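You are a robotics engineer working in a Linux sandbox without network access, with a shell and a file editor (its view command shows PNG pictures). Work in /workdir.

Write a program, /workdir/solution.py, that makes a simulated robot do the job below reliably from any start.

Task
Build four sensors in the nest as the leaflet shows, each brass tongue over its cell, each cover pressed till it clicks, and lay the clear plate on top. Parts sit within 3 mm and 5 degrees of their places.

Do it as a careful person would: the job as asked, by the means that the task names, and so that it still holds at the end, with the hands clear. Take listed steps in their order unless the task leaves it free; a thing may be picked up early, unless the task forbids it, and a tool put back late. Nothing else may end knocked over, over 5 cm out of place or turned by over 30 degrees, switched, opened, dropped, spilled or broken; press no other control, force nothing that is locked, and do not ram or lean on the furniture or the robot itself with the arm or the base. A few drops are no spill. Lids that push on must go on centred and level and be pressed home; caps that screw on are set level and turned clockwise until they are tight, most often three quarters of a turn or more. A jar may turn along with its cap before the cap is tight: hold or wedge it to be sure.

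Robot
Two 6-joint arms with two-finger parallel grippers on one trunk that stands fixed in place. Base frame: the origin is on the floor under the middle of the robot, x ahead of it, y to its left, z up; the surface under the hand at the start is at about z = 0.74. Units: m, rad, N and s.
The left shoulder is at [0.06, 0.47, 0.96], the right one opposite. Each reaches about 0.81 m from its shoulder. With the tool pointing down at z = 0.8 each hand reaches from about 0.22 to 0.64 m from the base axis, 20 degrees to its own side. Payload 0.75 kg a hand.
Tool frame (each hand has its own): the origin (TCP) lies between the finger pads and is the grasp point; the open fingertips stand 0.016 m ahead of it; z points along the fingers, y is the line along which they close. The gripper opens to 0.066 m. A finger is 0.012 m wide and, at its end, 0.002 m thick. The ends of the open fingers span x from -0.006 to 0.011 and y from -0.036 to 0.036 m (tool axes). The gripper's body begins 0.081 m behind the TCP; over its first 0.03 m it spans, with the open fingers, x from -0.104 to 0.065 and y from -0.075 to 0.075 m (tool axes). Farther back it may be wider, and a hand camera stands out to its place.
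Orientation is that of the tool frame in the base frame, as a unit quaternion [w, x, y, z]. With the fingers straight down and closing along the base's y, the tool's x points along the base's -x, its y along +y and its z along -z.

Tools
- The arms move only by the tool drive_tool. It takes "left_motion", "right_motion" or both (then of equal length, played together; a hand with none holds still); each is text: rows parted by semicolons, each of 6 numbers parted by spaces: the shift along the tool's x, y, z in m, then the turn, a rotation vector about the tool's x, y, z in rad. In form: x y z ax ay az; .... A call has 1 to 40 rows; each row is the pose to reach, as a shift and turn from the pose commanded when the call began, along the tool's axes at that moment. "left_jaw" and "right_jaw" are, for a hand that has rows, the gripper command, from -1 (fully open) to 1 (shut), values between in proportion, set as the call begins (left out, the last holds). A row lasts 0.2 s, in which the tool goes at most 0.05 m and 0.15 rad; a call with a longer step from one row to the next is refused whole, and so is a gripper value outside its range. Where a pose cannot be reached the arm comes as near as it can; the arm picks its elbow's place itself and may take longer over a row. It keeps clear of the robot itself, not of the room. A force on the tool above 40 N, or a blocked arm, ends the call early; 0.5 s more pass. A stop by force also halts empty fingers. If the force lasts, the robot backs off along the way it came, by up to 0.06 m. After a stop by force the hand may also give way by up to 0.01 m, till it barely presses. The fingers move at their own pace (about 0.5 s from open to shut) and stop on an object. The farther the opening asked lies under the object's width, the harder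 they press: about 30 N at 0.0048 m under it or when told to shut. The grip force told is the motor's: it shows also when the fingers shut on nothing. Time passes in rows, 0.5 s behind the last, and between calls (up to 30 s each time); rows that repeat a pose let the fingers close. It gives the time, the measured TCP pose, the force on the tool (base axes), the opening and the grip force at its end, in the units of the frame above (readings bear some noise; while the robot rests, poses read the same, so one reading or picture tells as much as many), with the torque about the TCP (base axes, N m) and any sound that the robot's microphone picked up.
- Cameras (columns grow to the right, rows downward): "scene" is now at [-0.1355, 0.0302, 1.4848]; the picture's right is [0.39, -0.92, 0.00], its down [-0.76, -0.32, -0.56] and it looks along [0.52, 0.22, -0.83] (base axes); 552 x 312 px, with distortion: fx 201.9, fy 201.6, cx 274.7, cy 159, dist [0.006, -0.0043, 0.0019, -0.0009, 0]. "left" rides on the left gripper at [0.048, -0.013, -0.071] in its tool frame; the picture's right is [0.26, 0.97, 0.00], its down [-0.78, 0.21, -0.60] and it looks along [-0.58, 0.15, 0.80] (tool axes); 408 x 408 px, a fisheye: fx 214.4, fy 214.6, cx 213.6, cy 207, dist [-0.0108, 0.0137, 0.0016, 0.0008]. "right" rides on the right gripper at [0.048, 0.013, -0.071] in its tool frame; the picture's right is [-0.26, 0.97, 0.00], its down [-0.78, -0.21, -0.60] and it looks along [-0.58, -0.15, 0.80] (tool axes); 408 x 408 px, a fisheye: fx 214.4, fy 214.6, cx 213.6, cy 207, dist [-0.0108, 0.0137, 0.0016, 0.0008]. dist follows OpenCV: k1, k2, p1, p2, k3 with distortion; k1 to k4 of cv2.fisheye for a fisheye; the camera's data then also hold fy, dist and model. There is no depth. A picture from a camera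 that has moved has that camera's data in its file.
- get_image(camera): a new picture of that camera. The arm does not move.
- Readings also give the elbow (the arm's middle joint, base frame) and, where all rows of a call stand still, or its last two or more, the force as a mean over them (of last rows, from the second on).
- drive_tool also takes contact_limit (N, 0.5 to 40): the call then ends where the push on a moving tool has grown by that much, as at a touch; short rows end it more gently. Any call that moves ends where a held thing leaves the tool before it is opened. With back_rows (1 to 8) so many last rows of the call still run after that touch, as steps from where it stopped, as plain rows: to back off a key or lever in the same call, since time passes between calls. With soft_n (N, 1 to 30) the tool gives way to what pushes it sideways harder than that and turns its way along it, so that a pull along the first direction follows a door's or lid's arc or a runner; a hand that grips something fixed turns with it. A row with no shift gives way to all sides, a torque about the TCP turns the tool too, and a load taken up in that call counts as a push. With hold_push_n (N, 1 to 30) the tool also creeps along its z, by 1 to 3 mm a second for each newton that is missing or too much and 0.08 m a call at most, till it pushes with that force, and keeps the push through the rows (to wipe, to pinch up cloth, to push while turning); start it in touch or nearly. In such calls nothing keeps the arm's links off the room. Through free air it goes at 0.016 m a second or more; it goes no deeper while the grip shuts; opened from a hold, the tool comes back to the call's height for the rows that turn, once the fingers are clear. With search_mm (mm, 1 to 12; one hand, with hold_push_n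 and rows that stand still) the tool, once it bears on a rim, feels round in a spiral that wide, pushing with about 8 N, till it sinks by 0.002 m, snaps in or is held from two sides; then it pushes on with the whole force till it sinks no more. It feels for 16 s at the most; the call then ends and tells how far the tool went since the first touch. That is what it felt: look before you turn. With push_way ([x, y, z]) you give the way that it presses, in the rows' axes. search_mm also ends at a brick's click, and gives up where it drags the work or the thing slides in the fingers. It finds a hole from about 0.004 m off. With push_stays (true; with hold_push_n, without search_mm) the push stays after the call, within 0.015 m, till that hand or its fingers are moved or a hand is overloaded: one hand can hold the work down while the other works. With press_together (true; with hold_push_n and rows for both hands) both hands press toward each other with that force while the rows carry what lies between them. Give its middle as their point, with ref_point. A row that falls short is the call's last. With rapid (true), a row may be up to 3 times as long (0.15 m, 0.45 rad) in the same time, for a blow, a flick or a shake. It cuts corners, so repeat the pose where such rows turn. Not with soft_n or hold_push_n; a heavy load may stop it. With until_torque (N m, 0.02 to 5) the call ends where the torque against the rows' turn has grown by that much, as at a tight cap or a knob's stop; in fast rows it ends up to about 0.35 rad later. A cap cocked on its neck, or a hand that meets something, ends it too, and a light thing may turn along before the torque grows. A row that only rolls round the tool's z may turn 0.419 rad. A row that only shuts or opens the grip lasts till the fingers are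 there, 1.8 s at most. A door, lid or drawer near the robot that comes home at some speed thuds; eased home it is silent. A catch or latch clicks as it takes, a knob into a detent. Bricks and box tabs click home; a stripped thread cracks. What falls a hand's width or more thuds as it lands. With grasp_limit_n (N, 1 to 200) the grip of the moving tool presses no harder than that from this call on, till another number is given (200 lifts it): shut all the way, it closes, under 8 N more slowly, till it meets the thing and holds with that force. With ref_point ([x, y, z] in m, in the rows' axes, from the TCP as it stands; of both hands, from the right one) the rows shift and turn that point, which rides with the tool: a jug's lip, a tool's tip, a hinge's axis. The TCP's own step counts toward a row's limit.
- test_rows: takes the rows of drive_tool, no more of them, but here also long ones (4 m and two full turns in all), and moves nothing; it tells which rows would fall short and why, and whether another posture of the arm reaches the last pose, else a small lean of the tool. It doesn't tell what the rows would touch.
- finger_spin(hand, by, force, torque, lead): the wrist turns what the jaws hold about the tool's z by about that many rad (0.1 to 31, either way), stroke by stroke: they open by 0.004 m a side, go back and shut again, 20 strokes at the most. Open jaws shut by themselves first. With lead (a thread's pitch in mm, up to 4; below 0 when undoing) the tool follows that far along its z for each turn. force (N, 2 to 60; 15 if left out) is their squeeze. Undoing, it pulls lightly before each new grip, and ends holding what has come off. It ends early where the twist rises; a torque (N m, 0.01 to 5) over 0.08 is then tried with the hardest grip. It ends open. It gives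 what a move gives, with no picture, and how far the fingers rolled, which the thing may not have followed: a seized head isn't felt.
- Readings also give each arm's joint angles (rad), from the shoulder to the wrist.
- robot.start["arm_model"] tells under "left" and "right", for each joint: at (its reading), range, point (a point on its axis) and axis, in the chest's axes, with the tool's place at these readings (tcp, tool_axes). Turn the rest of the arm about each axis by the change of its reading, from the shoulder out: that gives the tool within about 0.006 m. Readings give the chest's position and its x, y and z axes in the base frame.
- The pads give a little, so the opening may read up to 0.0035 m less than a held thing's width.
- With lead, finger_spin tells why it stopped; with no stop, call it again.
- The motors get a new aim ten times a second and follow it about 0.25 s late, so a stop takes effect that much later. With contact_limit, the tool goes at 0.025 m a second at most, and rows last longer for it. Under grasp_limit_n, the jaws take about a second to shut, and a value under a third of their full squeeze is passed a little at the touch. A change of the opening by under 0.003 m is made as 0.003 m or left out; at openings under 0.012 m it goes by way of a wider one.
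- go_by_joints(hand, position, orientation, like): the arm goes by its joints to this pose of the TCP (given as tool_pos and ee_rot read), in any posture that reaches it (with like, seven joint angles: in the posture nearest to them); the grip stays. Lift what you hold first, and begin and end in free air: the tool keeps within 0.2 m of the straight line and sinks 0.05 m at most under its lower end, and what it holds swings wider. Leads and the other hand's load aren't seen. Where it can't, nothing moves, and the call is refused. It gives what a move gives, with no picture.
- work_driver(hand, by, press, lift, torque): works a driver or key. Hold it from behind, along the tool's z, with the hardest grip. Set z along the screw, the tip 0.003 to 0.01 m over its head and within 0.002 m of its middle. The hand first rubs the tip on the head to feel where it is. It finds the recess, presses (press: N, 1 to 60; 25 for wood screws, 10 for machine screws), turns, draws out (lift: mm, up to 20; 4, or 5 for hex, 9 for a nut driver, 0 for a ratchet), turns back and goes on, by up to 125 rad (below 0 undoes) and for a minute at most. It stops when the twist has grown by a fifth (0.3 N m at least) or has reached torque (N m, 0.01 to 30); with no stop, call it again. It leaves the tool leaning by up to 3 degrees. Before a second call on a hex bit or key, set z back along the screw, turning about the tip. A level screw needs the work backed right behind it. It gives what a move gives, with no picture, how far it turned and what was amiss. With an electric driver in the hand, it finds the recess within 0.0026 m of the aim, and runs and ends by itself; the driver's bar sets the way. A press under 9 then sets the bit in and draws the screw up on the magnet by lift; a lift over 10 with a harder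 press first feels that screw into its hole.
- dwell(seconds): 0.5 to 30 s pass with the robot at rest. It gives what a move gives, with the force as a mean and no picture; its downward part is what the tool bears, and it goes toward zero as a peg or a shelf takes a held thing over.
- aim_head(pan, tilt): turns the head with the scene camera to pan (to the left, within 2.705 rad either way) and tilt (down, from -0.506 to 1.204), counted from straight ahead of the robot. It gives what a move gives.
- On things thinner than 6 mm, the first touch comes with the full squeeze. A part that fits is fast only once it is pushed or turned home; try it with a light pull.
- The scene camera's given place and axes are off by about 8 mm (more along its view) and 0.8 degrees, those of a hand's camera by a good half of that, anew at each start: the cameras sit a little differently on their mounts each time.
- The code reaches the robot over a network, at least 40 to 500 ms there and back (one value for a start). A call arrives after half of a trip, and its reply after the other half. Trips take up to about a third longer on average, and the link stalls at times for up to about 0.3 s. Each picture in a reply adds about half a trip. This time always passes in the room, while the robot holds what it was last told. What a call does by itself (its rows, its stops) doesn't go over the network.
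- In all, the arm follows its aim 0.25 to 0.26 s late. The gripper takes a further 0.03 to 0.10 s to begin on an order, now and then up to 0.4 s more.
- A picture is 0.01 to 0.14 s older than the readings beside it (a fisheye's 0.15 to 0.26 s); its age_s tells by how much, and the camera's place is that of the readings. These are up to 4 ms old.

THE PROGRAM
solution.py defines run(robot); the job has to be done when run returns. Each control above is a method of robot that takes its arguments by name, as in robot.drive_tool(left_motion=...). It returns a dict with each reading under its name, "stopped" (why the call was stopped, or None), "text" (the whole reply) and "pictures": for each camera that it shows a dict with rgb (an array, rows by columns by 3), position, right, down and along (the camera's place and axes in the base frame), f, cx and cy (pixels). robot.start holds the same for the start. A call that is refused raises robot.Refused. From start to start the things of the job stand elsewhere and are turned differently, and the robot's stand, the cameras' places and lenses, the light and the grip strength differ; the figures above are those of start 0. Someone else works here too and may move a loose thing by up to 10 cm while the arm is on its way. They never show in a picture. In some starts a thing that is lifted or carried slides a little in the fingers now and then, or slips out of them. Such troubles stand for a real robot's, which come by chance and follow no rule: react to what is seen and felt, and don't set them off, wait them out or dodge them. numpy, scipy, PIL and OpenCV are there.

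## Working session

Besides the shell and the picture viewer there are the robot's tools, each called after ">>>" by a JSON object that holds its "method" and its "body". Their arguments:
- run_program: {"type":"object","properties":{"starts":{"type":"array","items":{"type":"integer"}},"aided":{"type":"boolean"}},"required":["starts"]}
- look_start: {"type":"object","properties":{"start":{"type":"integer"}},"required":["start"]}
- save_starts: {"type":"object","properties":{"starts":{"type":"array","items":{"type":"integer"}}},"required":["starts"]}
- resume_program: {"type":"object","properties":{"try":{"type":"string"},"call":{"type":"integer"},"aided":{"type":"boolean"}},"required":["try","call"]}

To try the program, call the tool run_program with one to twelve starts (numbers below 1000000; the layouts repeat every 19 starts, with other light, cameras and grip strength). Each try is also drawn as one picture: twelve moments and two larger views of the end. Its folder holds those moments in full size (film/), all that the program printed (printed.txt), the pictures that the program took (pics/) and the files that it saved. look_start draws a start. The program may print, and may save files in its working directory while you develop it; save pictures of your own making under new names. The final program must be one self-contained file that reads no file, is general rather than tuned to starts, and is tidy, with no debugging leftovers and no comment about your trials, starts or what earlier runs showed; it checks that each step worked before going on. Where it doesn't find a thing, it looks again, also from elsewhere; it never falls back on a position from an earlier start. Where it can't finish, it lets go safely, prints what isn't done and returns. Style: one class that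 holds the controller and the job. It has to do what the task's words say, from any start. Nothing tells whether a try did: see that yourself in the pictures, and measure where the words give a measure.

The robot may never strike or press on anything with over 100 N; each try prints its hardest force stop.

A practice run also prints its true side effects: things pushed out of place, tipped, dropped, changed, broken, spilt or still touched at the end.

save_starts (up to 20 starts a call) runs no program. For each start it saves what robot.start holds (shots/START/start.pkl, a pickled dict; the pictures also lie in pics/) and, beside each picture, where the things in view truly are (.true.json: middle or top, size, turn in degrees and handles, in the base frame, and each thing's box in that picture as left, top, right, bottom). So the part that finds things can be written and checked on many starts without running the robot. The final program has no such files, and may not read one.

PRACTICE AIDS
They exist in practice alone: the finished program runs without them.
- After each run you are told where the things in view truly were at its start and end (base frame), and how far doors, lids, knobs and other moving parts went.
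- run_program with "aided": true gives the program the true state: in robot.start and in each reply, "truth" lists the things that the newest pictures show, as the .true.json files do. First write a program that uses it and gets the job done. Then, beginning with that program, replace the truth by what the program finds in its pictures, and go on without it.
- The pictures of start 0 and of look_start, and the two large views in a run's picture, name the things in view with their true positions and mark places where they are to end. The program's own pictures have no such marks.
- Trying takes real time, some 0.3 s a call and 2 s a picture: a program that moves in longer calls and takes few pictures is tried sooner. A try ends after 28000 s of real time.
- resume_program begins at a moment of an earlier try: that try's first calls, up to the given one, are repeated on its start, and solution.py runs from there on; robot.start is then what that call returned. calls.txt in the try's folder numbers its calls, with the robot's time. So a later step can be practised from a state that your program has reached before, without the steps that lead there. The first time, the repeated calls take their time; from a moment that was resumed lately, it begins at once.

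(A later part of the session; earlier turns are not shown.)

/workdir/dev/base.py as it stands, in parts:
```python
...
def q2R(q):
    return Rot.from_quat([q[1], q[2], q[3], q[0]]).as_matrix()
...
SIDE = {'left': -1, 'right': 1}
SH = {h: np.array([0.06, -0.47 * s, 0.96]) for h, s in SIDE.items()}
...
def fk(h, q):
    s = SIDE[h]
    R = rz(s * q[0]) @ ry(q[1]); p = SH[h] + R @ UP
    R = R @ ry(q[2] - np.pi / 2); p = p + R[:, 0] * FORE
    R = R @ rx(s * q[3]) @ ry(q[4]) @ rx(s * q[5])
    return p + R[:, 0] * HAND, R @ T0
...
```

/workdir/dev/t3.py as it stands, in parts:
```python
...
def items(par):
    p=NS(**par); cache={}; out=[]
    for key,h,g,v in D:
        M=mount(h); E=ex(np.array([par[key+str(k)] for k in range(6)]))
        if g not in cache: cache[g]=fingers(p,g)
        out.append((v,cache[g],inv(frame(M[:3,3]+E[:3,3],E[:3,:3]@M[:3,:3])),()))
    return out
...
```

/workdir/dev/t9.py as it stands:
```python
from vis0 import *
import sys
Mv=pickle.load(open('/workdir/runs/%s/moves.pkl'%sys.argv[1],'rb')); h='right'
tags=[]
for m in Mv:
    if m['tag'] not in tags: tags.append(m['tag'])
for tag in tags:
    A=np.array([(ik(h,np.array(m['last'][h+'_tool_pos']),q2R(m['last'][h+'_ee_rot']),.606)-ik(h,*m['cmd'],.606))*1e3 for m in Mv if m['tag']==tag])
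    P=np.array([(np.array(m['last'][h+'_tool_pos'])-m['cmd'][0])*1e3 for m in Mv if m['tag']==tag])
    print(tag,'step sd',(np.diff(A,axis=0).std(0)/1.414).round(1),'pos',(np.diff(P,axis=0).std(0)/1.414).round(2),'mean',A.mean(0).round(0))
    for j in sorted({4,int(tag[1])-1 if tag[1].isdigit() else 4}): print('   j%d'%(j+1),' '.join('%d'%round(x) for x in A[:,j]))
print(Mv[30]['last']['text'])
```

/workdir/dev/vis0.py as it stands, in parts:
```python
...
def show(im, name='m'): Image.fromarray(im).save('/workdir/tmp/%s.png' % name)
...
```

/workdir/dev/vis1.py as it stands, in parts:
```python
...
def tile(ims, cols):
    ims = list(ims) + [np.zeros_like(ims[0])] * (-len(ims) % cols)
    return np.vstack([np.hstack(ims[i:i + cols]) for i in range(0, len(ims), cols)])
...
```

>>> {"method": "run_program", "body": {"starts": [0,3]}}

```text
start 0: the program ran to its end; ended at 327 s after 258 calls; force stops 0; side effects: none; picture: runs/007_start0/film.png
truly, at the start (base frame, m): sensor nest middle [0.457, 0.038, 0.779], turned -88.0 degrees; sensor shell middle [0.347, 0.238, 0.763], turned -92.0 degrees; button cell middle [0.437, -0.138, 0.761], turned -88.0 degrees; radio module middle [0.394, -0.13, 0.755], turned 93.0 degrees; sensor shell middle [0.322, 0.389, 0.763], turned 139.0 degrees; button cell middle [0.439, -0.196, 0.761], turned -88.0 degrees; radio module middle [0.298, 0.075, 0.755], turned -21.0 degrees; sensor shell middle [0.452, 0.243, 0.763], turned -86.0 degrees; button cell middle [0.44, -0.254, 0.761], turned -88.0 degrees; radio module middle [0.334, -0.077, 0.755], turned 4.0 degrees; sensor shell middle [0.447, 0.388, 0.763], turned 90.0 degrees; button cell middle [0.442, -0.312, 0.761], turned -88.0 degrees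; radio module middle [0.461, -0.352, 0.755], turned -172.0 degrees; weight plate middle [0.56, 0.31, 0.776], turned -88.0 degrees; snap cover middle [0.513, -0.134, 0.757], turned -48.0 degrees; snap cover middle [0.516, -0.276, 0.757], turned -88.0 degrees
truly, at the end (base frame, m): sensor nest middle [0.457, 0.038, 0.779], turned -88.0 degrees; sensor shell middle [0.347, 0.238, 0.763], turned -92.0 degrees; button cell middle [0.437, -0.138, 0.761], turned -88.0 degrees; radio module middle [0.394, -0.13, 0.755], turned 93.0 degrees; sensor shell middle [0.322, 0.389, 0.763], turned 139.0 degrees; button cell middle [0.439, -0.196, 0.761], turned -88.0 degrees; radio module middle [0.298, 0.075, 0.755], turned -21.0 degrees; sensor shell middle [0.452, 0.243, 0.763], turned -86.0 degrees; button cell middle [0.44, -0.254, 0.761], turned -88.0 degrees; radio module middle [0.334, -0.077, 0.755], turned 4.0 degrees; sensor shell middle [0.447, 0.388, 0.763], turned 90.0 degrees; button cell middle [0.442, -0.312, 0.761], turned -88.0 degrees; radio module middle [0.461, -0.352, 0.755], turned -172.0 degrees; weight plate middle [0.56, 0.31, 0.776], turned -88.0 degrees; snap cover middle [0.513, -0.134, 0.757], turned -48.0 degrees; snap cover middle [0.516, -0.276, 0.757], turned -88.0 degrees

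start 3: the program ran to its end; ended at 419 s after 258 calls; force stops 0; side effects: none; picture: runs/007_start3/film.png
truly, at the start (base frame, m): sensor nest middle [0.465, 0.04, 0.779], turned -90.0 degrees; sensor shell middle [0.331, 0.251, 0.763], turned -94.0 degrees; button cell middle [0.44, -0.135, 0.761], turned -90.0 degrees; radio module middle [0.542, -0.107, 0.755], turned 7.0 degrees; sensor shell middle [0.333, 0.35, 0.763], turned -171.0 degrees; button cell middle [0.44, -0.193, 0.761], turned -90.0 degrees; radio module middle [0.298, 0.097, 0.755], turned 138.0 degrees; sensor shell middle [0.465, 0.246, 0.763], turned -88.0 degrees; button cell middle [0.44, -0.251, 0.761], turned -90.0 degrees; radio module middle [0.342, -0.358, 0.755], turned -9.0 degrees; sensor shell middle [0.465, 0.357, 0.763], turned -85.0 degrees; button cell middle [0.44, -0.309, 0.761], turned -90.0 degrees; radio module middle [0.469, -0.368, 0.75], turned 23.0 degrees; weight plate middle [0.575, 0.31, 0.776], turned -90.0 degrees; snap cover middle [0.313, -0.031, 0.757], turned 176.0 degrees; snap cover middle [0.515, -0.275, 0.757], turned -90.0 degrees
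truly, at the end (base frame, m): sensor nest middle [0.465, 0.04, 0.779], turned -90.0 degrees; sensor shell middle [0.331, 0.251, 0.763], turned -94.0 degrees; button cell middle [0.44, -0.135, 0.761], turned -90.0 degrees; radio module middle [0.542, -0.107, 0.755], turned 7.0 degrees; sensor shell middle [0.333, 0.35, 0.763], turned -171.0 degrees; button cell middle [0.44, -0.193, 0.761], turned -90.0 degrees; radio module middle [0.298, 0.097, 0.755], turned 138.0 degrees; sensor shell middle [0.465, 0.246, 0.763], turned -88.0 degrees; button cell middle [0.44, -0.251, 0.761], turned -90.0 degrees; radio module middle [0.342, -0.358, 0.755], turned -9.0 degrees; sensor shell middle [0.465, 0.357, 0.763], turned -85.0 degrees; button cell middle [0.44, -0.309, 0.761], turned -90.0 degrees; radio module middle [0.469, -0.368, 0.75], turned 23.0 degrees; weight plate middle [0.575, 0.31, 0.776], turned -90.0 degrees; snap cover middle [0.313, -0.031, 0.757], turned 176.0 degrees; snap cover middle [0.515, -0.275, 0.757], turned -90.0 degrees
```

```bash
cd /workdir; python3 dev/t9.py 007_start0; python3 dev/t9.py 007_start3 | grep -v '^   '
```

```text
still step sd [0.1 0.6 1.1 0.4 1.5 0.3] pos [0.03 0.   0.03] mean [-3. 10. 14.  2.  2.  2.]
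   j5 3 4 0 1
tiny step sd [0.1 0.1 0.2 0.1 0.1 0.5] pos [0.03 0.05 0.03] mean [-3. 12. 10.  3.  3.  0.]
   j5 2 2 2 3 3 3 3 3 3 3 3 3 3 2 3 3 3 3 3 3 3 3 3 3
j2 step sd [0.3 0.9 1.  1.  2.1 0.7] pos [0.38 0.4  0.6 ] mean [-2.  8.  9.  0. -0.  0.]
   j2 10 9 8 8 10 10 9 10 8 6 8 7 9 9 8 10 8 9 9 8 9 8 8 6
   j5 0 -2 -4 0 6 5 4 1 -6 -3 1 -1 0 -1 -2 2 1 1 -1 -2 0 0 -2 -7
j1 step sd [0.9 0.8 0.9 1.1 2.3 1.2] pos [0.38 0.55 0.47] mean [-6. 14.  7. -0.  1.  2.]
   j1 -3 -5 -7 -5 -4 -5 -4 -5 -6 -6 -7 -6 -6 -7 -7 -8 -9 -7 -7 -10 -7 -6 -7 -6
   j5 -8 -5 2 5 6 6 3 3 -1 0 5 5 7 -2 -2 -3 2 1 0 1 1 -1 0 2
j6 step sd [0.3 0.4 0.7 1.1 2.3 2.3] pos [0.25 0.33 0.08] mean [-5. 16.  7.  1.  1. -6.]
   j5 2 2 2 2 2 -2 0 3 3 -6 -5 -2 0 0 5 5 6 2 -1 -2 -2 -3 5 5
   j6 0 -2 -4 -6 -7 -5 -6 -7 -9 -5 -8 -10 -5 -6 -6 -8 -10 -1 -4 -4 -7 -9 -4 -6
j5 step sd [0.3 0.4 0.8 0.7 2.1 0.5] pos [0.24 0.27 0.07] mean [-4. 17.  9.  2. -6. -5.]
   j5 3 1 -4 -7 -4 -6 -6 -7 -8 -8 -10 -11 -10 -8 -2 -5 -8 -10 -2 -4 -6 -6 -5 -7
j4 step sd [0.3 0.4 0.7 1.9 1.7 1. ] pos [0.37 0.19 0.05] mean [-3. 17. 10. -4. -3. -2.]
   j4 0 -2 -4 -6 -1 -1 -3 -5 -2 -4 -6 -8 -4 -1 -3 -5 -2 -4 -6 -8 -3 -3 -5 -8
   j5 -7 -8 -8 -8 -5 -7 -7 -7 -2 -2 -2 -2 1 -5 -5 -5 0 0 0 1 -4 0 0 -2
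j3 step sd [0.3 0.6 1.6 1.3 2.  0.7] pos [0.26 0.37 0.42] mean [-2. 16. 13. -1. -7.  0.]
   j3 8 8 10 10 8 11 13 11 11 10 12 11 11 17 19 14 13 15 15 14 15 16 17 14
   j5 -2 -4 -7 -7 -5 -6 -7 -7 -6 -6 -9 -7 -8 -10 -8 -4 -5 -10 -7 -8 -9 -10 -11 -2
limit step sd [0.3 1.4 0.8 0.8 2.7 0.6] pos [0.34 0.4  0.67] mean [ -1.  10.  21.  -0. -10.  -0.]
   j5 -8 -13 -14 -16 -16 -12 -13 -8 -10 -13 -13 -9 -7 -6 -3 -12 -14 -7 -9 -11 -11 -10 -3 0
slow step sd [0.3 1.6 1.3 0.7 2.9 0.5] pos [0.36 0.47 0.69] mean [ 0. 11. 19. -1. -6.  1.]
   j5 0 -3 -8 -13 -12 -8 -6 1 -2 -4 -7 -11 -13 -6 -5 1 0 -3 -6 -12 -6 -7 -3 1
hold step sd [0.3 1.5 0.9 0.7 2.2 0.6] pos [0.35 0.31 0.67] mean [ 1. 11. 18. -1. -6.  1.]
   j5 -2 -6 -6 -10 -11 -8 -5 -2 -2 -4 -8 -9 -8 -9 -5 1 0 -1 -5 -11 -12 -9 -5 -4
jaw step sd [0.4 0.6 1.  2.1 3.1 1.5] pos [0.56 0.52 0.07] mean [  1.  13.  22.  -3. -11.   2.]
   j5 -13 -10 -12 -12 -11 -12 -4 -14 -11 -12 -11 -6
clock: 31.7
left_tool_pos: [0.2983, 0.4493, 0.9954]
left_ee_rot: [-0.009, 0.001, 1.0, 0.001]
left_ft_force: [2.3, -0.9, -0.7]
left_wrist_torque: [0.0, 0.06, 0.06]
left_finger_gap: 0.0659
left_gripper_force: 0.1
left_joint angles: [0.086, -0.36, 0.0, 2.154, 0.0, 1.365, 0.082]
left_elbow: [0.011, 0.4739, 1.2619]
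right_tool_pos: [0.4284, -0.1024, 0.8901]
right_ee_rot: [0.085, -0.34, 0.936, 0.031]
right_ft_force: [0.5, 0.6, 3.0]
right_wrist_torque: [-0.02, 0.11, -0.05]
right_finger_gap: 0.0659
right_gripper_force: 0.0
right_joint angles: [0.791, 0.529, 0.0, 1.389, -0.019, 1.044, 0.101]
right_elbow: [0.203, -0.3261, 1.1891]
right joints allow a turn about the tool's z of: [2.967, -3.142]
chest position: [-0.0002, -0.0001, 0.96]
chest axes: [[1.0, 0.0, 0.0], [0.0, 1.0, 0.0], [0.0, 0.0, 1.0]]
head pan, tilt: [0.4, 0.976]
still step sd [0.1 0.1 0.4 0.3 1.  0.7] pos [0.07 0.06 0.07] mean [-2.  9. 18. -2. -0. 10.]
tiny step sd [0.1 0.1 0.2 0.  0.2 0.4] pos [0.02 0.04 0.05] mean [-1. 12. 10. -3.  2.  8.]
j2 step sd [0.4 1.7 0.9 0.9 2.5 1. ] pos [0.42 0.41 0.91] mean [-0.  9. 10.  0. -0.  0.]
j1 step sd [1.  0.7 1.4 1.3 2.3 1.1] pos [0.37 0.24 0.12] mean [-7. 14.  7.  1.  0.  2.]
j6 step sd [0.2 0.2 0.3 0.4 0.3 1.9] pos [0.04 0.05 0.06] mean [-8. 17.  6.  3.  2. -9.]
j5 step sd [0.2 0.3 0.8 1.2 3.5 2.1] pos [0.44 0.56 0.18] mean [-5. 18.  9. -0. -6. -2.]
j4 step sd [0.2 0.3 0.7 2.4 1.1 0.8] pos [0.35 0.37 0.05] mean [-3. 17. 14. -3. -7. -1.]
j3 step sd [0.4 0.5 1.9 1.4 2.3 1. ] pos [0.3  0.38 0.48] mean [-1. 16. 14. -2. -9. -0.]
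limit step sd [0.4 1.5 0.7 0.8 2.5 1.1] pos [0.4  0.41 0.7 ] mean [ 0. 10. 19. -3. -7.  1.]
slow step sd [0.2 1.5 0.9 0.7 2.3 1. ] pos [0.34 0.36 0.7 ] mean [ 1. 11. 18. -2. -6. -0.]
hold step sd [0.2 1.4 1.1 0.6 2.4 1.1] pos [0.36 0.38 0.67] mean [ 1. 11. 19. -2. -7.  1.]
jaw step sd [0.4 0.6 1.1 1.  2.2 0.8] pos [0.39 0.4  0.06] mean [ 1. 14. 19. -1. -8.  2.]
clock: 43.0
left_tool_pos: [0.2982, 0.4494, 0.9955]
left_ee_rot: [-0.009, 0.001, 1.0, 0.001]
left_ft_force: [1.5, -0.4, -0.5]
left_wrist_torque: [-0.02, 0.0, 0.01]
left_finger_gap: 0.066
left_gripper_force: 0.0
left_joint angles: [0.086, -0.36, 0.0, 2.154, 0.0, 1.365, 0.084]
left_elbow: [0.0099, 0.4742, 1.2619]
right_tool_pos: [0.4268, -0.1036, 0.8879]
right_ee_rot: [0.08, -0.341, 0.936, 0.027]
right_ft_force: [-6.5, -6.7, 0.0]
right_wrist_torque: [0.02, -0.09, -0.11]
right_finger_gap: 0.066
right_gripper_force: 0.0
right_joint angles: [0.792, 0.531, 0.0, 1.393, -0.021, 1.051, 0.103]
right_elbow: [0.2029, -0.3249, 1.1881]
right joints allow a turn about the tool's z of: [2.967, -3.142]
chest position: [0.0001, -0.0001, 0.9601]
chest axes: [[1.0, 0.0, 0.0], [0.0, 1.0, 0.0], [0.0, 0.0, 1.0]]
head pan, tilt: [0.154, 0.899]
```

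```bash
cd /workdir
mkdir -p src; cat > src/a_geom.py <<'E'
"""Builds four sensors in the nest as the leaflet shows and lays the clear plate on top.

The arms' readings are several degrees off, so all fine work is done by sight: outline models of
the parts are fitted to the hand cameras' pictures, and a held part is steered relative to the seat
that shows in the same picture. Poses are 4 x 4 matrices; units are m, rad, N and s.
"""
from types import SimpleNamespace as Record

import cv2
import numpy as np
from scipy.optimize import least_squares
from scipy.spatial.transform import Rotation

MM = 0.001
DEG = np.pi / 180
UP = np.array([0.0, 0.0, 1.0])


# ---------------------------------------------------------------- poses

def pose(place=(0, 0, 0), turn=(0, 0, 0)):
    """The pose with this place and this rotation vector or matrix."""
    T = np.eye(4)
    T[:3, :3] = turn if np.ndim(turn) == 2 else cv2.Rodrigues(np.array(turn, float))[0]
    T[:3, 3] = place
    return T


def about(axis, angle):
    """A turn about the x, y or z axis (0, 1, 2)."""
    T, a, b = np.eye(4), (axis + 1) % 3, (axis + 2) % 3
    T[a, a] = T[b, b] = np.cos(angle)
    T[b, a] = np.sin(angle)
    T[a, b] = -T[b, a]
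    return T


def flat(x, y, z, yaw=0.0):
    return pose((x, y, z)) @ about(2, yaw)


def raised(T, height):
    return pose(UP * height) @ T


def inverse(T):
    return pose(-T[:3, 3] @ T[:3, :3], T[:3, :3].T)


def apply(T, points):
    return np.asarray(points) @ T[:3, :3].T + T[:3, 3]


def change(start, end):
    """The shift and rotation vector that lead from one pose to another, in the first one's axes."""
    T = inverse(start) @ end
    return np.r_[T[:3, 3], Rotation.from_matrix(T[:3, :3]).as_rotvec()]


def changed(T, step):
    return T @ pose(step[:3], step[3:])


def yaw_of(T):
    return np.arctan2(T[1, 0] - T[0, 1], T[0, 0] + T[1, 1])


def slope_of(T):
    return np.arccos(np.clip(T[2, 2], -1, 1))


def levelled(T):
    return flat(*T[:3, 3], yaw_of(T))


def norm(v):
    return np.linalg.norm(v, axis=-1)


def unit(v):
    return v / np.maximum(norm(v), 1e-12)[..., None]


# ---------------------------------------------------------------- the arms' kinematics

UPPER_ARM = np.array([0.05955, 0.0, 0.3])
FOREARM = 0.3
HAND = 0.1997
FLANGE = about(1, np.pi / 2)
DOWN = about(1, np.pi)
WRIST_REACH = 0.600
JOINT_LOW = np.array([-2.9, -1.7, 0.3, -2.0, 0.3, -2.97])
JOINT_HIGH = np.array([2.9, 1.15, 2.9, 2.0, 2.12, 2.97])


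def tool_pose(arm, q):
    T = pose(arm.shoulder) @ about(2, arm.side * q[0]) @ about(1, q[1]) @ pose(UPPER_ARM)
    T = T @ about(1, q[2] - np.pi / 2) @ pose((FOREARM, 0, 0))
    T = T @ about(0, arm.side * q[3]) @ about(1, q[4]) @ about(0, arm.side * q[5])
    return T @ pose((HAND, 0, 0)) @ FLANGE


def joints_for(arm, T):
    """Joint angles (elbow up) for one tool pose or a stack of them; beyond reach the elbow is straight."""
    wrist = T[..., :3, 3] - HAND * T[..., :3, 2] - arm.shoulder
    d, upper = norm(wrist), norm(UPPER_ARM)
    heading = np.arctan2(wrist[..., 1], wrist[..., 0])
    rise = np.arcsin(wrist[..., 2] / d)
    first = rise + np.arccos(np.clip((upper ** 2 + d ** 2 - FOREARM ** 2) / (2 * upper * d), -1, 1))
    second = rise - np.arccos(np.clip((FOREARM ** 2 + d ** 2 - upper ** 2) / (2 * FOREARM * d), -1, 1))
    lift = np.arctan2(UPPER_ARM[2], UPPER_ARM[0]) - first
    along = np.stack([np.cos(heading) * np.cos(second), np.sin(heading) * np.cos(second), np.sin(second)], -1)
    across = np.stack([-np.sin(heading), np.cos(heading), 0 * heading], -1)
    M = np.stack([along, across, np.cross(along, across)], -2) @ T[..., :3, :3] @ FLANGE[:3, :3].T
    return np.stack([arm.side * heading, lift, np.pi / 2 - second - lift,
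                     arm.side * np.arctan2(M[..., 1, 0], -M[..., 2, 0]), np.arccos(np.clip(M[..., 0, 0], -1, 1)),
                     arm.side * np.arctan2(M[..., 0, 1], M[..., 0, 2])], -1)


def stretch(arm, T):
    """The distance from the shoulder to the wrist."""
    return norm(T[..., :3, 3] - HAND * T[..., :3, 2] - arm.shoulder)


def reachable(arm, T, spare=0.0):
    q = joints_for(arm, T) - arm.offset
    bend = q[..., 2] - np.arctan2(UPPER_ARM[0], UPPER_ARM[2])
    span = (norm(UPPER_ARM) + FOREARM) * np.cos(bend / 2)
    within = ((q > JOINT_LOW + 10 * spare) & (q < JOINT_HIGH - 10 * spare)).all(-1)
    return within & (np.maximum(span, stretch(arm, T)) < WRIST_REACH - spare)


def jacobian(arm, q, point):
    """How each joint shifts a point of the tool (rows 0 to 2) and turns it (rows 3 to 5), in base axes."""
    T = tool_pose(arm, q) @ pose(point)
    J = np.array([change(T, tool_pose(arm, q + step) @ pose(point)) for step in np.eye(6) * 1e-5]).T * 1e5
    return np.vstack([T[:3, :3] @ J[:3], T[:3, :3] @ J[3:]])

E
cat > /tmp/a.py <<'E'
import sys; sys.path.insert(0,'src'); sys.path.insert(0,'dev')
from a_geom import *
import base, pickle, glob
for h,s in base.SIDE.items():
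    arm=Record(side=s,shoulder=base.SH[h],offset=np.zeros(6)); q=np.array([.5,.3,1.2,.4,1.1,-.7])
    T=tool_pose(arm,q); p,R=base.fk(h,q); print(abs(T[:3,3]-p).max(),abs(T[:3,:3]-R).max(),joints_for(arm,np.array([T,T]))[1])
# sag identification from earlier logs
D=[]
for r in ('004_start0','005_start0'):
    try: Mv=pickle.load(open(f'runs/{r}/moves.pkl','rb'))
    except Exception as e: print(r,e); continue
    prev={}
    for m in Mv:
        h=m['h']; arm=Record(side=base.SIDE[h],shoulder=base.SH[h]); l=m['last']
        qc=joints_for(arm,pose(*m['cmd'])); q=joints_for(arm,pose(l[h+'_tool_pos'],base.q2R(l[h+'_ee_rot'])))
        if h in prev: D.append((q,q-qc,qc-prev[h],tool_pose(arm,q),arm))
        prev[h]=qc
print(len(D))
for j in range(6):
    A=[];b=[]
    for q,e,d,T,arm in D:
        if abs(d[j])<0.03: continue
        J=jacobian(arm,q,(0,0,-.11)); g=-J[2,j]; s=np.sign(d[j]); A.append([1,g,-s,-s*abs(g)]); b.append(e[j]*1e3)
    A=np.array(A);b=np.array(b); x=np.linalg.lstsq(A,b,rcond=1e-3)[0]; print(j+1,len(b),x.round(1),'g range',A[:,1].min().round(2),A[:,1].max().round(2),'res',(A@x-b).std().round(1))
E
python3 /tmp/a.py
```

```text
0.0 0.0 [ 0.5  0.3  1.2  0.4  1.1 -0.7]
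0.0 0.0 [ 0.5  0.3  1.2  0.4  1.1 -0.7]
256
1 75 [-0.   0.   4.1  0. ] g range -0.0 0.0 res 2.3
2 96 [-0.8 44.1  1.5 24.1] g range 0.29 0.59 res 3.7
3 102 [-4.3 47.3 -2.2 40.8] g range 0.18 0.33 res 5.9
4 65 [-1.000e-01  2.045e+02  2.400e+00 -7.170e+01] g range -0.03 0.03 res 4.7
5 94 [  0.4  22.9   1.9 -22. ] g range -0.04 0.04 res 4.5
6 103 [0.1 0.  5.8 0. ] g range -0.0 -0.0 res 4.6
```

```bash
cd /workdir; cat > src/b_shape.py <<'E'

# ---------------------------------------------------------------- shapes (given in mm)
# A shape is a set of convex solids and of points along their edges. Each point knows the way its
# edge runs, the two faces that meet there, how well it shows as an outline (rim) and as an inner
# edge (crease), and, if that is known, how the colour changes across it going outward (tint).

RED, GOLD, DARK = (-0.7, 0.7, 0.3), (-0.7, -0.2, 0.9), (0.4, 0.4, 0.4)
FIELDS = ("at", "way", "face", "other", "out", "rim", "crease", "length", "tint")


def oblong(x0, x1, y0, y1, radius=0.0):
    corners = np.array([[x1, y1], [x0, y1], [x0, y0], [x1, y0]], float)
    if not radius:
        return corners
    centres = corners - radius * np.sign(corners - corners.mean(0))
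    angles = (np.arange(4)[:, None] + np.linspace(0, 1, 5)) * np.pi / 2
    return (centres[:, None] + radius * np.stack([np.cos(angles), np.sin(angles)], -1)).reshape(-1, 2)


def circle(radius, x=0.0, sides=24):
    angles = np.arange(sides) * 2 * np.pi / sides
    return radius * (1 + 3.3 / sides ** 2) * np.c_[np.cos(angles), np.sin(angles)] + (x, 0)


def ring(outline, z):
    return np.c_[outline, np.full(len(outline), z)]


def edge_points(start, end, face, other, rim, crease, tint, spacing):
    length = norm(end - start)
    count = np.maximum(1, np.round(length / (spacing * MM))).astype(int)
    i = np.repeat(np.arange(len(start)), count)
    share = (np.arange(len(i)) - np.repeat(np.cumsum(count) - count, count) + 0.5) / count[i]
    return Record(at=start[i] + (end - start)[i] * share[:, None], way=unit(end - start)[i], face=face[i],
                  other=other[i], out=unit(face + other)[i], rim=np.full(len(i), float(rim)),
                  crease=(crease * np.ones(len(start)))[i], length=(length / count)[i],
                  tint=np.tile(np.array(tint, float), (len(i), 1)), solids=[])


def loft(rings, T=np.eye(4), rim=1.0, crease=0.5, tint=(0, 0, 0), spacing=2.0):
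    """The convex solid between two rings of corners."""
    V = np.array([apply(T, r * MM) for r in rings])
    W = np.roll(V, -1, 1)
    sides = unit(np.cross(W[1] - V[0], V[1] - W[0]))
    bottom, top = (np.tile(sign * unit(np.cross(V[k], W[k]).sum(0)), (len(sides), 1)) for k, sign in ((0, -1), (1, 1)))
    face, other = np.vstack([bottom, sides, sides]), np.vstack([sides, top, np.roll(sides, 1, 0)])
    shape = edge_points(np.vstack([V[0], V[1], V[0]]), np.vstack([W[0], W[1], V[1]]), face, other,
                        rim, ((face * other).sum(1) < 0.8) * crease * rim, tint, spacing)
    normals, corners = np.vstack([sides, bottom[:1], top[:1]]), V.reshape(-1, 3)
    shape.solids = [Record(planes=np.c_[normals, -(corners @ normals.T).max(0)], corners=corners)]
    return shape


def prism(outline, z0, z1, T=np.eye(4), **look):
    return loft([ring(outline, z0), ring(outline, z1)], T, **look)


def mark(outline, z, T=np.eye(4), rim=2.0, tint=(0, 0, 0)):
    """A flat, coloured patch on a top face."""
    corners, up = apply(T, ring(outline, z + 0.1) * MM), np.tile(T[:3, 2], (len(outline), 1))
    shape = edge_points(corners, np.roll(corners, -1, 0), up, up, rim, rim, tint, 2.0)
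    shape.out = np.cross(shape.way, T[:3, 2])
    return shape


def joined(shapes):
    return Record(solids=sum((s.solids for s in shapes), []),
                  **{name: np.concatenate([getattr(s, name) for s in shapes]) for name in FIELDS})


def moved_solids(solids, T):
    back = inverse(T)
    return [Record(planes=s.planes @ back, corners=apply(T, s.corners)) for s in solids]


def moved(shape, T):
    copy = Record(**vars(shape))
    copy.at, copy.solids = apply(T, shape.at), moved_solids(shape.solids, T)
    for name in ("way", "face", "other", "out"):
        setattr(copy, name, getattr(shape, name) @ T[:3, :3].T)
    return copy


def brackets(half_x, half_y, thick, leg, z0, z1, T, rim):
    """Four L-shaped walls round the corners of a pocket."""
    walls = []
    for a, b in oblong(-1, 1, -1, 1):
        for along_x, along_y in ((leg, 0), (0, leg)):
            xs = sorted((a * (half_x - along_x), a * (half_x + thick)))
            ys = sorted((b * (half_y - along_y), b * (half_y + thick)))
            walls.append(prism(oblong(*xs, *ys), z0, z1, T, rim=rim))
    return walls


NEST_HEIGHT = 12 * MM
PIN_X, PIN_HEIGHT = 103 * MM, 44 * MM
POCKETS = [flat(x * 47.5 * MM, y * 33.4 * MM, 0, (1 - y) * np.pi / 2) for x, y in ((-1, 1), (1, 1), (-1, -1), (1, -1))]
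ARROW = np.array([[3.9, 24.5], [3.9, 36.2], [9.3, 36.2], [0, 48.4], [-9.3, 36.2], [-3.9, 36.2], [-3.9, 24.5]])
ARROW_MIDDLE = np.array([0, 35.9 * MM, 0])


def nest_shape():
    slab = prism(oblong(-120, 120, -85, 85), -12, 0, crease=1.0, spacing=3.0)
    slab.rim, slab.crease = (weight * (slab.at[:, 2] > -0.1 * MM) for weight in (slab.rim, slab.crease))
    pieces = [slab] + [prism(circle(3.6, side * PIN_X / MM, 12), 0, PIN_HEIGHT / MM, rim=0.5) for side in (-1, 1)]
    for pocket in POCKETS:
        pieces += [mark(ARROW, 0, pocket, tint=RED)] + brackets(37, 18, 3, 13, 0, 5, pocket, 0.5)
    return joined(pieces)


def shell_shape():
    pieces = [prism(oblong(-36, 36, -17, 17, 8), 0, 6.3, crease=0.3),
              prism(oblong(-33.5, 33.5, -14.5, 14.5, 5), 6.3, 9, rim=0.3),
              mark(circle(7.1, -17.5), 9, tint=GOLD), prism(oblong(-8.75, 8.75, 17, 21), 1, 9, rim=0.3)]
    pieces += [prism(oblong(13.2, 14.8, -3, 3), 9, 11.7, flat(-17.5 * MM, 0, 0, angle * DEG), rim=0.5)
               for angle in (45, 135, 225, 315)]
    pieces += brackets(11.75, 10.6, 1.6, 5, 9, 11.7, pose((14.75 * MM, 0, 0)), 0.5)
    stem = pose((0, 18.6 * MM, 5.6 * MM)) @ about(0, 0.35 - np.pi / 2)
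    pieces += [prism(circle(radius, sides=12), z0, z1, stem, rim=rim, crease=0)
               for radius, z0, z1, rim in ((6.6, 2, 22, 0.7), (6.2, 22, 29.4, 0.3), (3.3, 29.4, 41, 0.7))]
    return joined(pieces)


def cell_shape():
    disc = prism(circle(12.25), 0, 5, crease=1.0)
    disc.rim *= np.where(disc.at[:, 2] > 0.1 * MM, 1.0, 0.3)
    return joined([disc])


def module_shape():
    return joined([prism(oblong(-13, 13, -11.5, 11.5), 3.2, 5.4, crease=0), prism(oblong(-11, 11, -9.7, 9.7), 0, 3.2, rim=0.1),
                   prism(oblong(-0.9, 8.9, -6.85, 6.85), 5.4, 8),
                   prism(oblong(-28, -8, -3, 3), 5.6, 6.4, crease=0, tint=GOLD)])


def cover_shape():
    return joined([prism(oblong(-36, 36, -17, 17, 8), 0, 12, crease=0.7), mark(circle(1.8, sides=8), 12, tint=DARK)])


def plate_shape():
    sheet = prism(oblong(-114, 114, -40, 40), 0, 12, crease=1.0, spacing=4.0)
    holes = [mark(circle(5.1, side * PIN_X / MM, 12), 12, rim=1.0) for side in (-1, 1)]
    return joined([sheet, prism(circle(14), 12, 34, rim=2.0, crease=0.15)] + holes)


TIP = np.array([3.1 * MM, 0, 16 * MM])


def finger_shape(gap):
    """Both fingers, in tool axes."""
    pieces = []
    for side in (1, -1):
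        half = gap / MM / 2
        rings = [np.array([[x1, side * (half + outer), z], [x0, side * (half + outer), z],
                           [x0, side * (half + inner), z], [x1, side * (half + inner), z]])[::side]
                 for x0, x1, inner, outer, z in ((-23.3, 19.8, 5.7, 28.1, -44), (-1.7, 7.9, 0.15, 1.9, 15.75))]
        finger = loft(rings, crease=0, tint=DARK, spacing=1.5)
        finger.rim *= finger.at[:, 2] > -40 * MM
        root = prism(oblong(-27, 27, *sorted((side * (half + 3.5), side * (half + 31.5)))), -81, -45, rim=0, spacing=5)
        pieces += [finger, root]
    return joined(pieces)


SHAPES = dict(nest=nest_shape(), shell=shell_shape(), cell=cell_shape(), module=module_shape(),
              cover=cover_shape(), plate=plate_shape())
GRIPPER_BODY = joined([prism(oblong(*across), *along, spacing=5) for across, along in (
    ((-38, 42, -68, 68), (-115, -78)), ((38, 64, -26, 26), (-88, -63)), ((-106, -38, -44, 44), (-137, -96)))])

E
cat > src/c_vis.py <<'E'

# ---------------------------------------------------------------- fitting shapes to pictures
# A view is a hand camera's picture with the camera's pose T, the picture's colour gradients and a
# mask (free) of the pixels that the gripper itself doesn't cover.

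CONTRAST = np.array([[1 / 3, 1 / 3, 1 / 3], [1.5, -1.5, 0], [0.75, 0.75, -1.5]], np.float32)


def make_view(picture):
    view = Record(rgb=picture["rgb"], focal=np.array([picture["f"], picture["fy"]]),
                  centre=np.array([picture["cx"], picture["cy"]]), bend=np.array(picture["dist"]), T=np.eye(4))
    smooth = cv2.GaussianBlur(view.rgb.astype(np.float32), (0, 0), 0.6)
    view.slopes = [cv2.Sobel(smooth, cv2.CV_32F, 1 - k, k, scale=1 / 8) for k in (0, 1)]
    rows, columns = np.indices(view.rgb.shape[:2])
    view.lit = np.hypot(columns - view.centre[0], rows - view.centre[1]) < 1.07 * view.focal[0]
    view.free, view.blurred = view.lit, {}
    return view


def to_pixels(view, points):
    """Where points given in the camera's axes show in its fisheye picture."""
    radius = np.maximum(norm(points[..., :2]), 1e-12)
    angle = np.arctan2(radius, points[..., 2])
    scale = angle * np.polyval([*view.bend[::-1], 1], angle ** 2) / radius
    return points[..., :2] * scale[..., None] * view.focal + view.centre


def project(view, points):
    return to_pixels(view, apply(inverse(view.T), points))


def on_plane(view, pixels, z):
    """Where the rays through these pixels meet the level plane at height z."""
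    way = (np.asarray(pixels, float) - view.centre) / view.focal
    angle = bent = norm(way)
    for _ in range(8):
        angle = bent / np.polyval([*view.bend[::-1], 1], np.minimum(angle, 1.2) ** 2)
    rays = np.concatenate([unit(way) * np.sin(angle)[..., None], np.cos(angle)[..., None]], -1) @ view.T[:3, :3].T
    return view.T[:3, 3] + rays * ((z - view.T[2, 3]) / np.minimum(rays[..., 2:], -0.02))


def sample(image, pixels, how=cv2.INTER_LINEAR):
    pixels = np.asarray(pixels, np.float32)
    grid = pixels.reshape(-1, pixels.shape[-2], 2)
    return cv2.remap(image, grid, None, how).reshape(pixels.shape[:-1] + image.shape[2:])


def is_free(view, pixels):
    return sample(view.free.astype(np.uint8), pixels, cv2.INTER_NEAREST) > 0


def silhouette(view, solids, margin):
    """The mask of the pixels that these solids cover, widened by some pixels."""
    mask = np.zeros(view.free.shape, np.uint8)
    for solid in solids:
        points = apply(inverse(view.T), solid.corners)
        hull = cv2.convexHull((points[:, :2] / np.maximum(points[:, 2:], 2 * MM)).astype(np.float32))[:, 0]
        rays = unit(ring(hull, 1.0))
        outline = rays[:, None] + (np.roll(rays, -1, 0) - rays)[:, None] * np.linspace(0, 1, 12)[:, None]
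        cv2.fillPoly(mask, [np.round(to_pixels(view, outline.reshape(-1, 3))).astype(np.int32)], 1)
    return cv2.dilate(mask, cv2.getStructuringElement(cv2.MORPH_ELLIPSE, (2 * margin + 1,) * 2)) > 0


def hidden(points, eye, solids):
    """Which points the solids hide from the eye."""
    covered = np.zeros(len(points), bool)
    distance, way = norm(eye - points), unit(eye - points)
    for solid in solids:
        middle = solid.corners.mean(0)
        near = np.flatnonzero(way @ unit(eye - middle) > np.sqrt(max(
            1 - (norm(solid.corners - middle).max() / norm(eye - middle)) ** 2, 0)) - 1e-4)
        height = points[near] @ solid.planes[:, :3].T + solid.planes[:, 3] + 0.05 * MM
        rate = way[near] @ solid.planes[:, :3].T
        meets = -height / np.where(np.abs(rate) < 1e-9, 1e-9, rate)
        enters = np.where(rate < 0, meets, 0).max(1, initial=0)
        leaves = np.minimum(np.where(rate >= 0, meets, 9).min(1), distance[near])
        covered[near] |= leaves - enters > 0.4 * MM
    return covered


def edges_in_view(view, shape, T, others=()):
    """The indices and weights of the shape's edge points that should show."""
    eye = apply(inverse(T), view.T[:3, 3])
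    first, second = (((eye - shape.at) * face).sum(1) > 0 for face in (shape.face, shape.other))
    weight = np.where(first != second, shape.rim, (first & second) * shape.crease)
    i = np.flatnonzero(weight > 0)
    i = i[is_free(view, project(view, apply(T, shape.at[i])))]
    i = i[~hidden(shape.at[i], eye, shape.solids)]
    i = i[~hidden(apply(T, shape.at[i]), view.T[:3, 3], others)]
    return i, weight[i]


def edge_pixels(view, shape, T, i):
    """Each edge point's pixel, outward normal there, length in pixels, and how its pixel moves with it."""
    seen = inverse(view.T) @ T
    points = apply(seen, shape.at[i])
    pixels = to_pixels(view, points)
    rate = (to_pixels(view, points[:, None] + 1e-5 * seen[:3, :3].T) - pixels[:, None]) * 1e5
    along, outward = (np.einsum("ni,nij->nj", way[i], rate) for way in (shape.way, shape.out))
    normal = unit(along)[:, ::-1] * (-1, 1)
    normal *= np.where((normal * outward).sum(1) < 0, -1, 1)[:, None]
    return pixels, normal, norm(along) * shape.length[i], rate


def edge_strength(slopes, pixels, normal, tint, how):
    """How strong an edge across the normal each pixel shows, and how well it runs the right way."""
    right, down = (sample(slope, pixels, how) for slope in slopes)
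    across = right * normal[..., :1] + down * normal[..., 1:]
    size, askew = norm(across @ CONTRAST.T), norm((down * normal[..., :1] - right * normal[..., 1:]) @ CONTRAST.T)
    strength = np.where(tint.any(-1), np.maximum((across * tint).sum(-1), 0), size)
    return strength, size ** 2 / (size ** 2 + 2 * askew ** 2 + 1e-6)


def match_edges(view, shape, T, i, reach):
    """How far along its normal each point finds its edge, how clear that is, and how the pose moves it."""
    pixels, normal, length, rate = edge_pixels(view, shape, T, i)
    steps = np.arange(-reach - 0.5, reach + 0.75, 0.5)
    strength, aligned = edge_strength(view.slopes, pixels[:, None] + steps[:, None] * normal[:, None],
                                      normal[:, None], shape.tint[i, None], cv2.INTER_CUBIC)
    before, here, after = strength[:, :-2], strength[:, 1:-1], strength[:, 2:]
    clear = here / (here + 6) * aligned[:, 1:-1] * (here >= before) * (here > after) * (here > 1.5)
    best = np.arange(len(i)), (clear * np.exp(-(steps[1:-1] / reach) ** 2)).argmax(1)
    curve = np.minimum(before[best] - 2 * here[best] + after[best], -1e-6)
    offset = steps[best[1] + 1] + 0.25 * np.clip((before[best] - after[best]) / curve, -1, 1)
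    pull = np.einsum("nij,nj->ni", rate, normal)
    return offset, clear[best], np.minimum(length, 4) / 3, np.c_[pull, np.cross(shape.at[i], pull)]


def spread(shift, lift, tilt, yaw):
    """The covariance of a pose with these deviations along and about its level and upright axes."""
    return np.diag(np.array([shift, shift, lift, tilt, tilt, yaw]) ** 2)


def fit(views, shape, T, cov, reaches=(4, 3, 2, 2), expected=None, others=(), slack=0.0):
    """Refines the pose T, expected with covariance cov; each camera may be off by slack."""
    expected, prior, size = T if expected is None else expected, np.linalg.inv(cov), 6 + 3 * len(views)
    for turn, reach in enumerate(reaches):
        if turn in (0, 2):
            shown = [edges_in_view(view, shape, T, others) for view in views]
            if sum(len(i) for i, _ in shown) < 8:
                return Record(T=T, cov=cov, score=0.0, amount=0.0)
            shifts = np.zeros(size - 6)
        rows = []
        for k, (view, (i, weight)) in enumerate(zip(views, shown)):
            if len(i):
                own = slice(3 * k, 3 * k + 3)
                offset, clear, share, rate = match_edges(view, shape, T @ pose(shifts[own]), i, reach)
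                extra = np.zeros((len(i), size - 6))
                extra[:, own] = rate[:, :3]
                rows.append(np.c_[offset, clear, share * weight, rate, extra])
        offset, clear, weight, *_ = (table := np.vstack(rows)).T
        J, step = table[:, 3:], np.zeros(size)
        hold = np.eye(size) / max(slack, 1e-7) ** 2
        hold[:6, :6] = prior
        for k in range(5):
            trust = weight * clear / (1 + ((offset - J @ step) / max(0.5, reach / (1.5 + k))) ** 2) ** 2
            trust = trust / max(0.5, reach / 4) ** 2
            system = J.T @ (J * trust[:, None]) + hold
            step = np.linalg.solve(system, J.T @ (trust * offset) - hold @ np.r_[change(expected, T), shifts])
        T, shifts = changed(T, step[:6]), shifts + step[6:]
    score = (weight * clear * np.exp(-(offset - J @ step) ** 2 / 0.8)).sum() / weight.sum()
    return Record(T=T, cov=np.linalg.inv(system)[:6, :6], score=score, amount=weight.sum())


def grid(*axes):
    """All combinations of (half range, step) along some axes."""
    ticks = [np.arange(-round(half / step), round(half / step) + 1) * step for half, step in axes]
    return np.stack(np.meshgrid(*ticks), -1).reshape(-1, len(axes))


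def sweep(view, shape, T, shifts, blur, others=()):
    """The edge strength under the shape's outline for each of these shifts (in base axes) of its pose."""
    i, weight = edges_in_view(view, shape, T, others)
    if len(i) < 8:
        return np.zeros(len(shifts))
    if blur not in view.blurred:
        view.blurred[blur] = [cv2.GaussianBlur(s * view.free[..., None], (0, 0), blur) * (1 + blur) for s in view.slopes]
    _, normal, length, _ = edge_pixels(view, shape, T, i)
    total = np.cumsum(weight * np.minimum(length, 4))
    pick = np.searchsorted(total, (np.arange(100) + 0.5) / 100 * total[-1])
    pixels = project(view, apply(T, shape.at[i[pick]]) + shifts[:, None])
    strength, aligned = edge_strength(view.blurred[blur], pixels, normal[pick], shape.tint[i[pick]], cv2.INTER_LINEAR)
    return (strength / (strength + 10) * aligned).mean(1)


def search(view, shape, poses, shifts, blur=1.5, keep=3, others=()):
    """The few best, clearly different, among all these poses with all these shifts."""
    scores = np.array([sweep(view, shape, T, shifts, blur, others) for T in poses])
    marks, found, outlines = shape.at[::max(1, len(shape.at) // 12)], [], []
    for k in np.argsort(-scores.ravel())[:200]:
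        T = pose(shifts[k % len(shifts)]) @ poses[k // len(shifts)]
        outline = project(view, apply(T, marks))
        if all(norm(outline - other).mean() > 2.5 * blur for other in outlines):
            found.append(T)
            outlines.append(outline)
            if len(found) == keep:
                break
    return found


def best_of(fits):
    return max(fits, key=lambda result: result.score, default=Record(score=0.0, amount=0.0))

E
```

```text
(no output)
```

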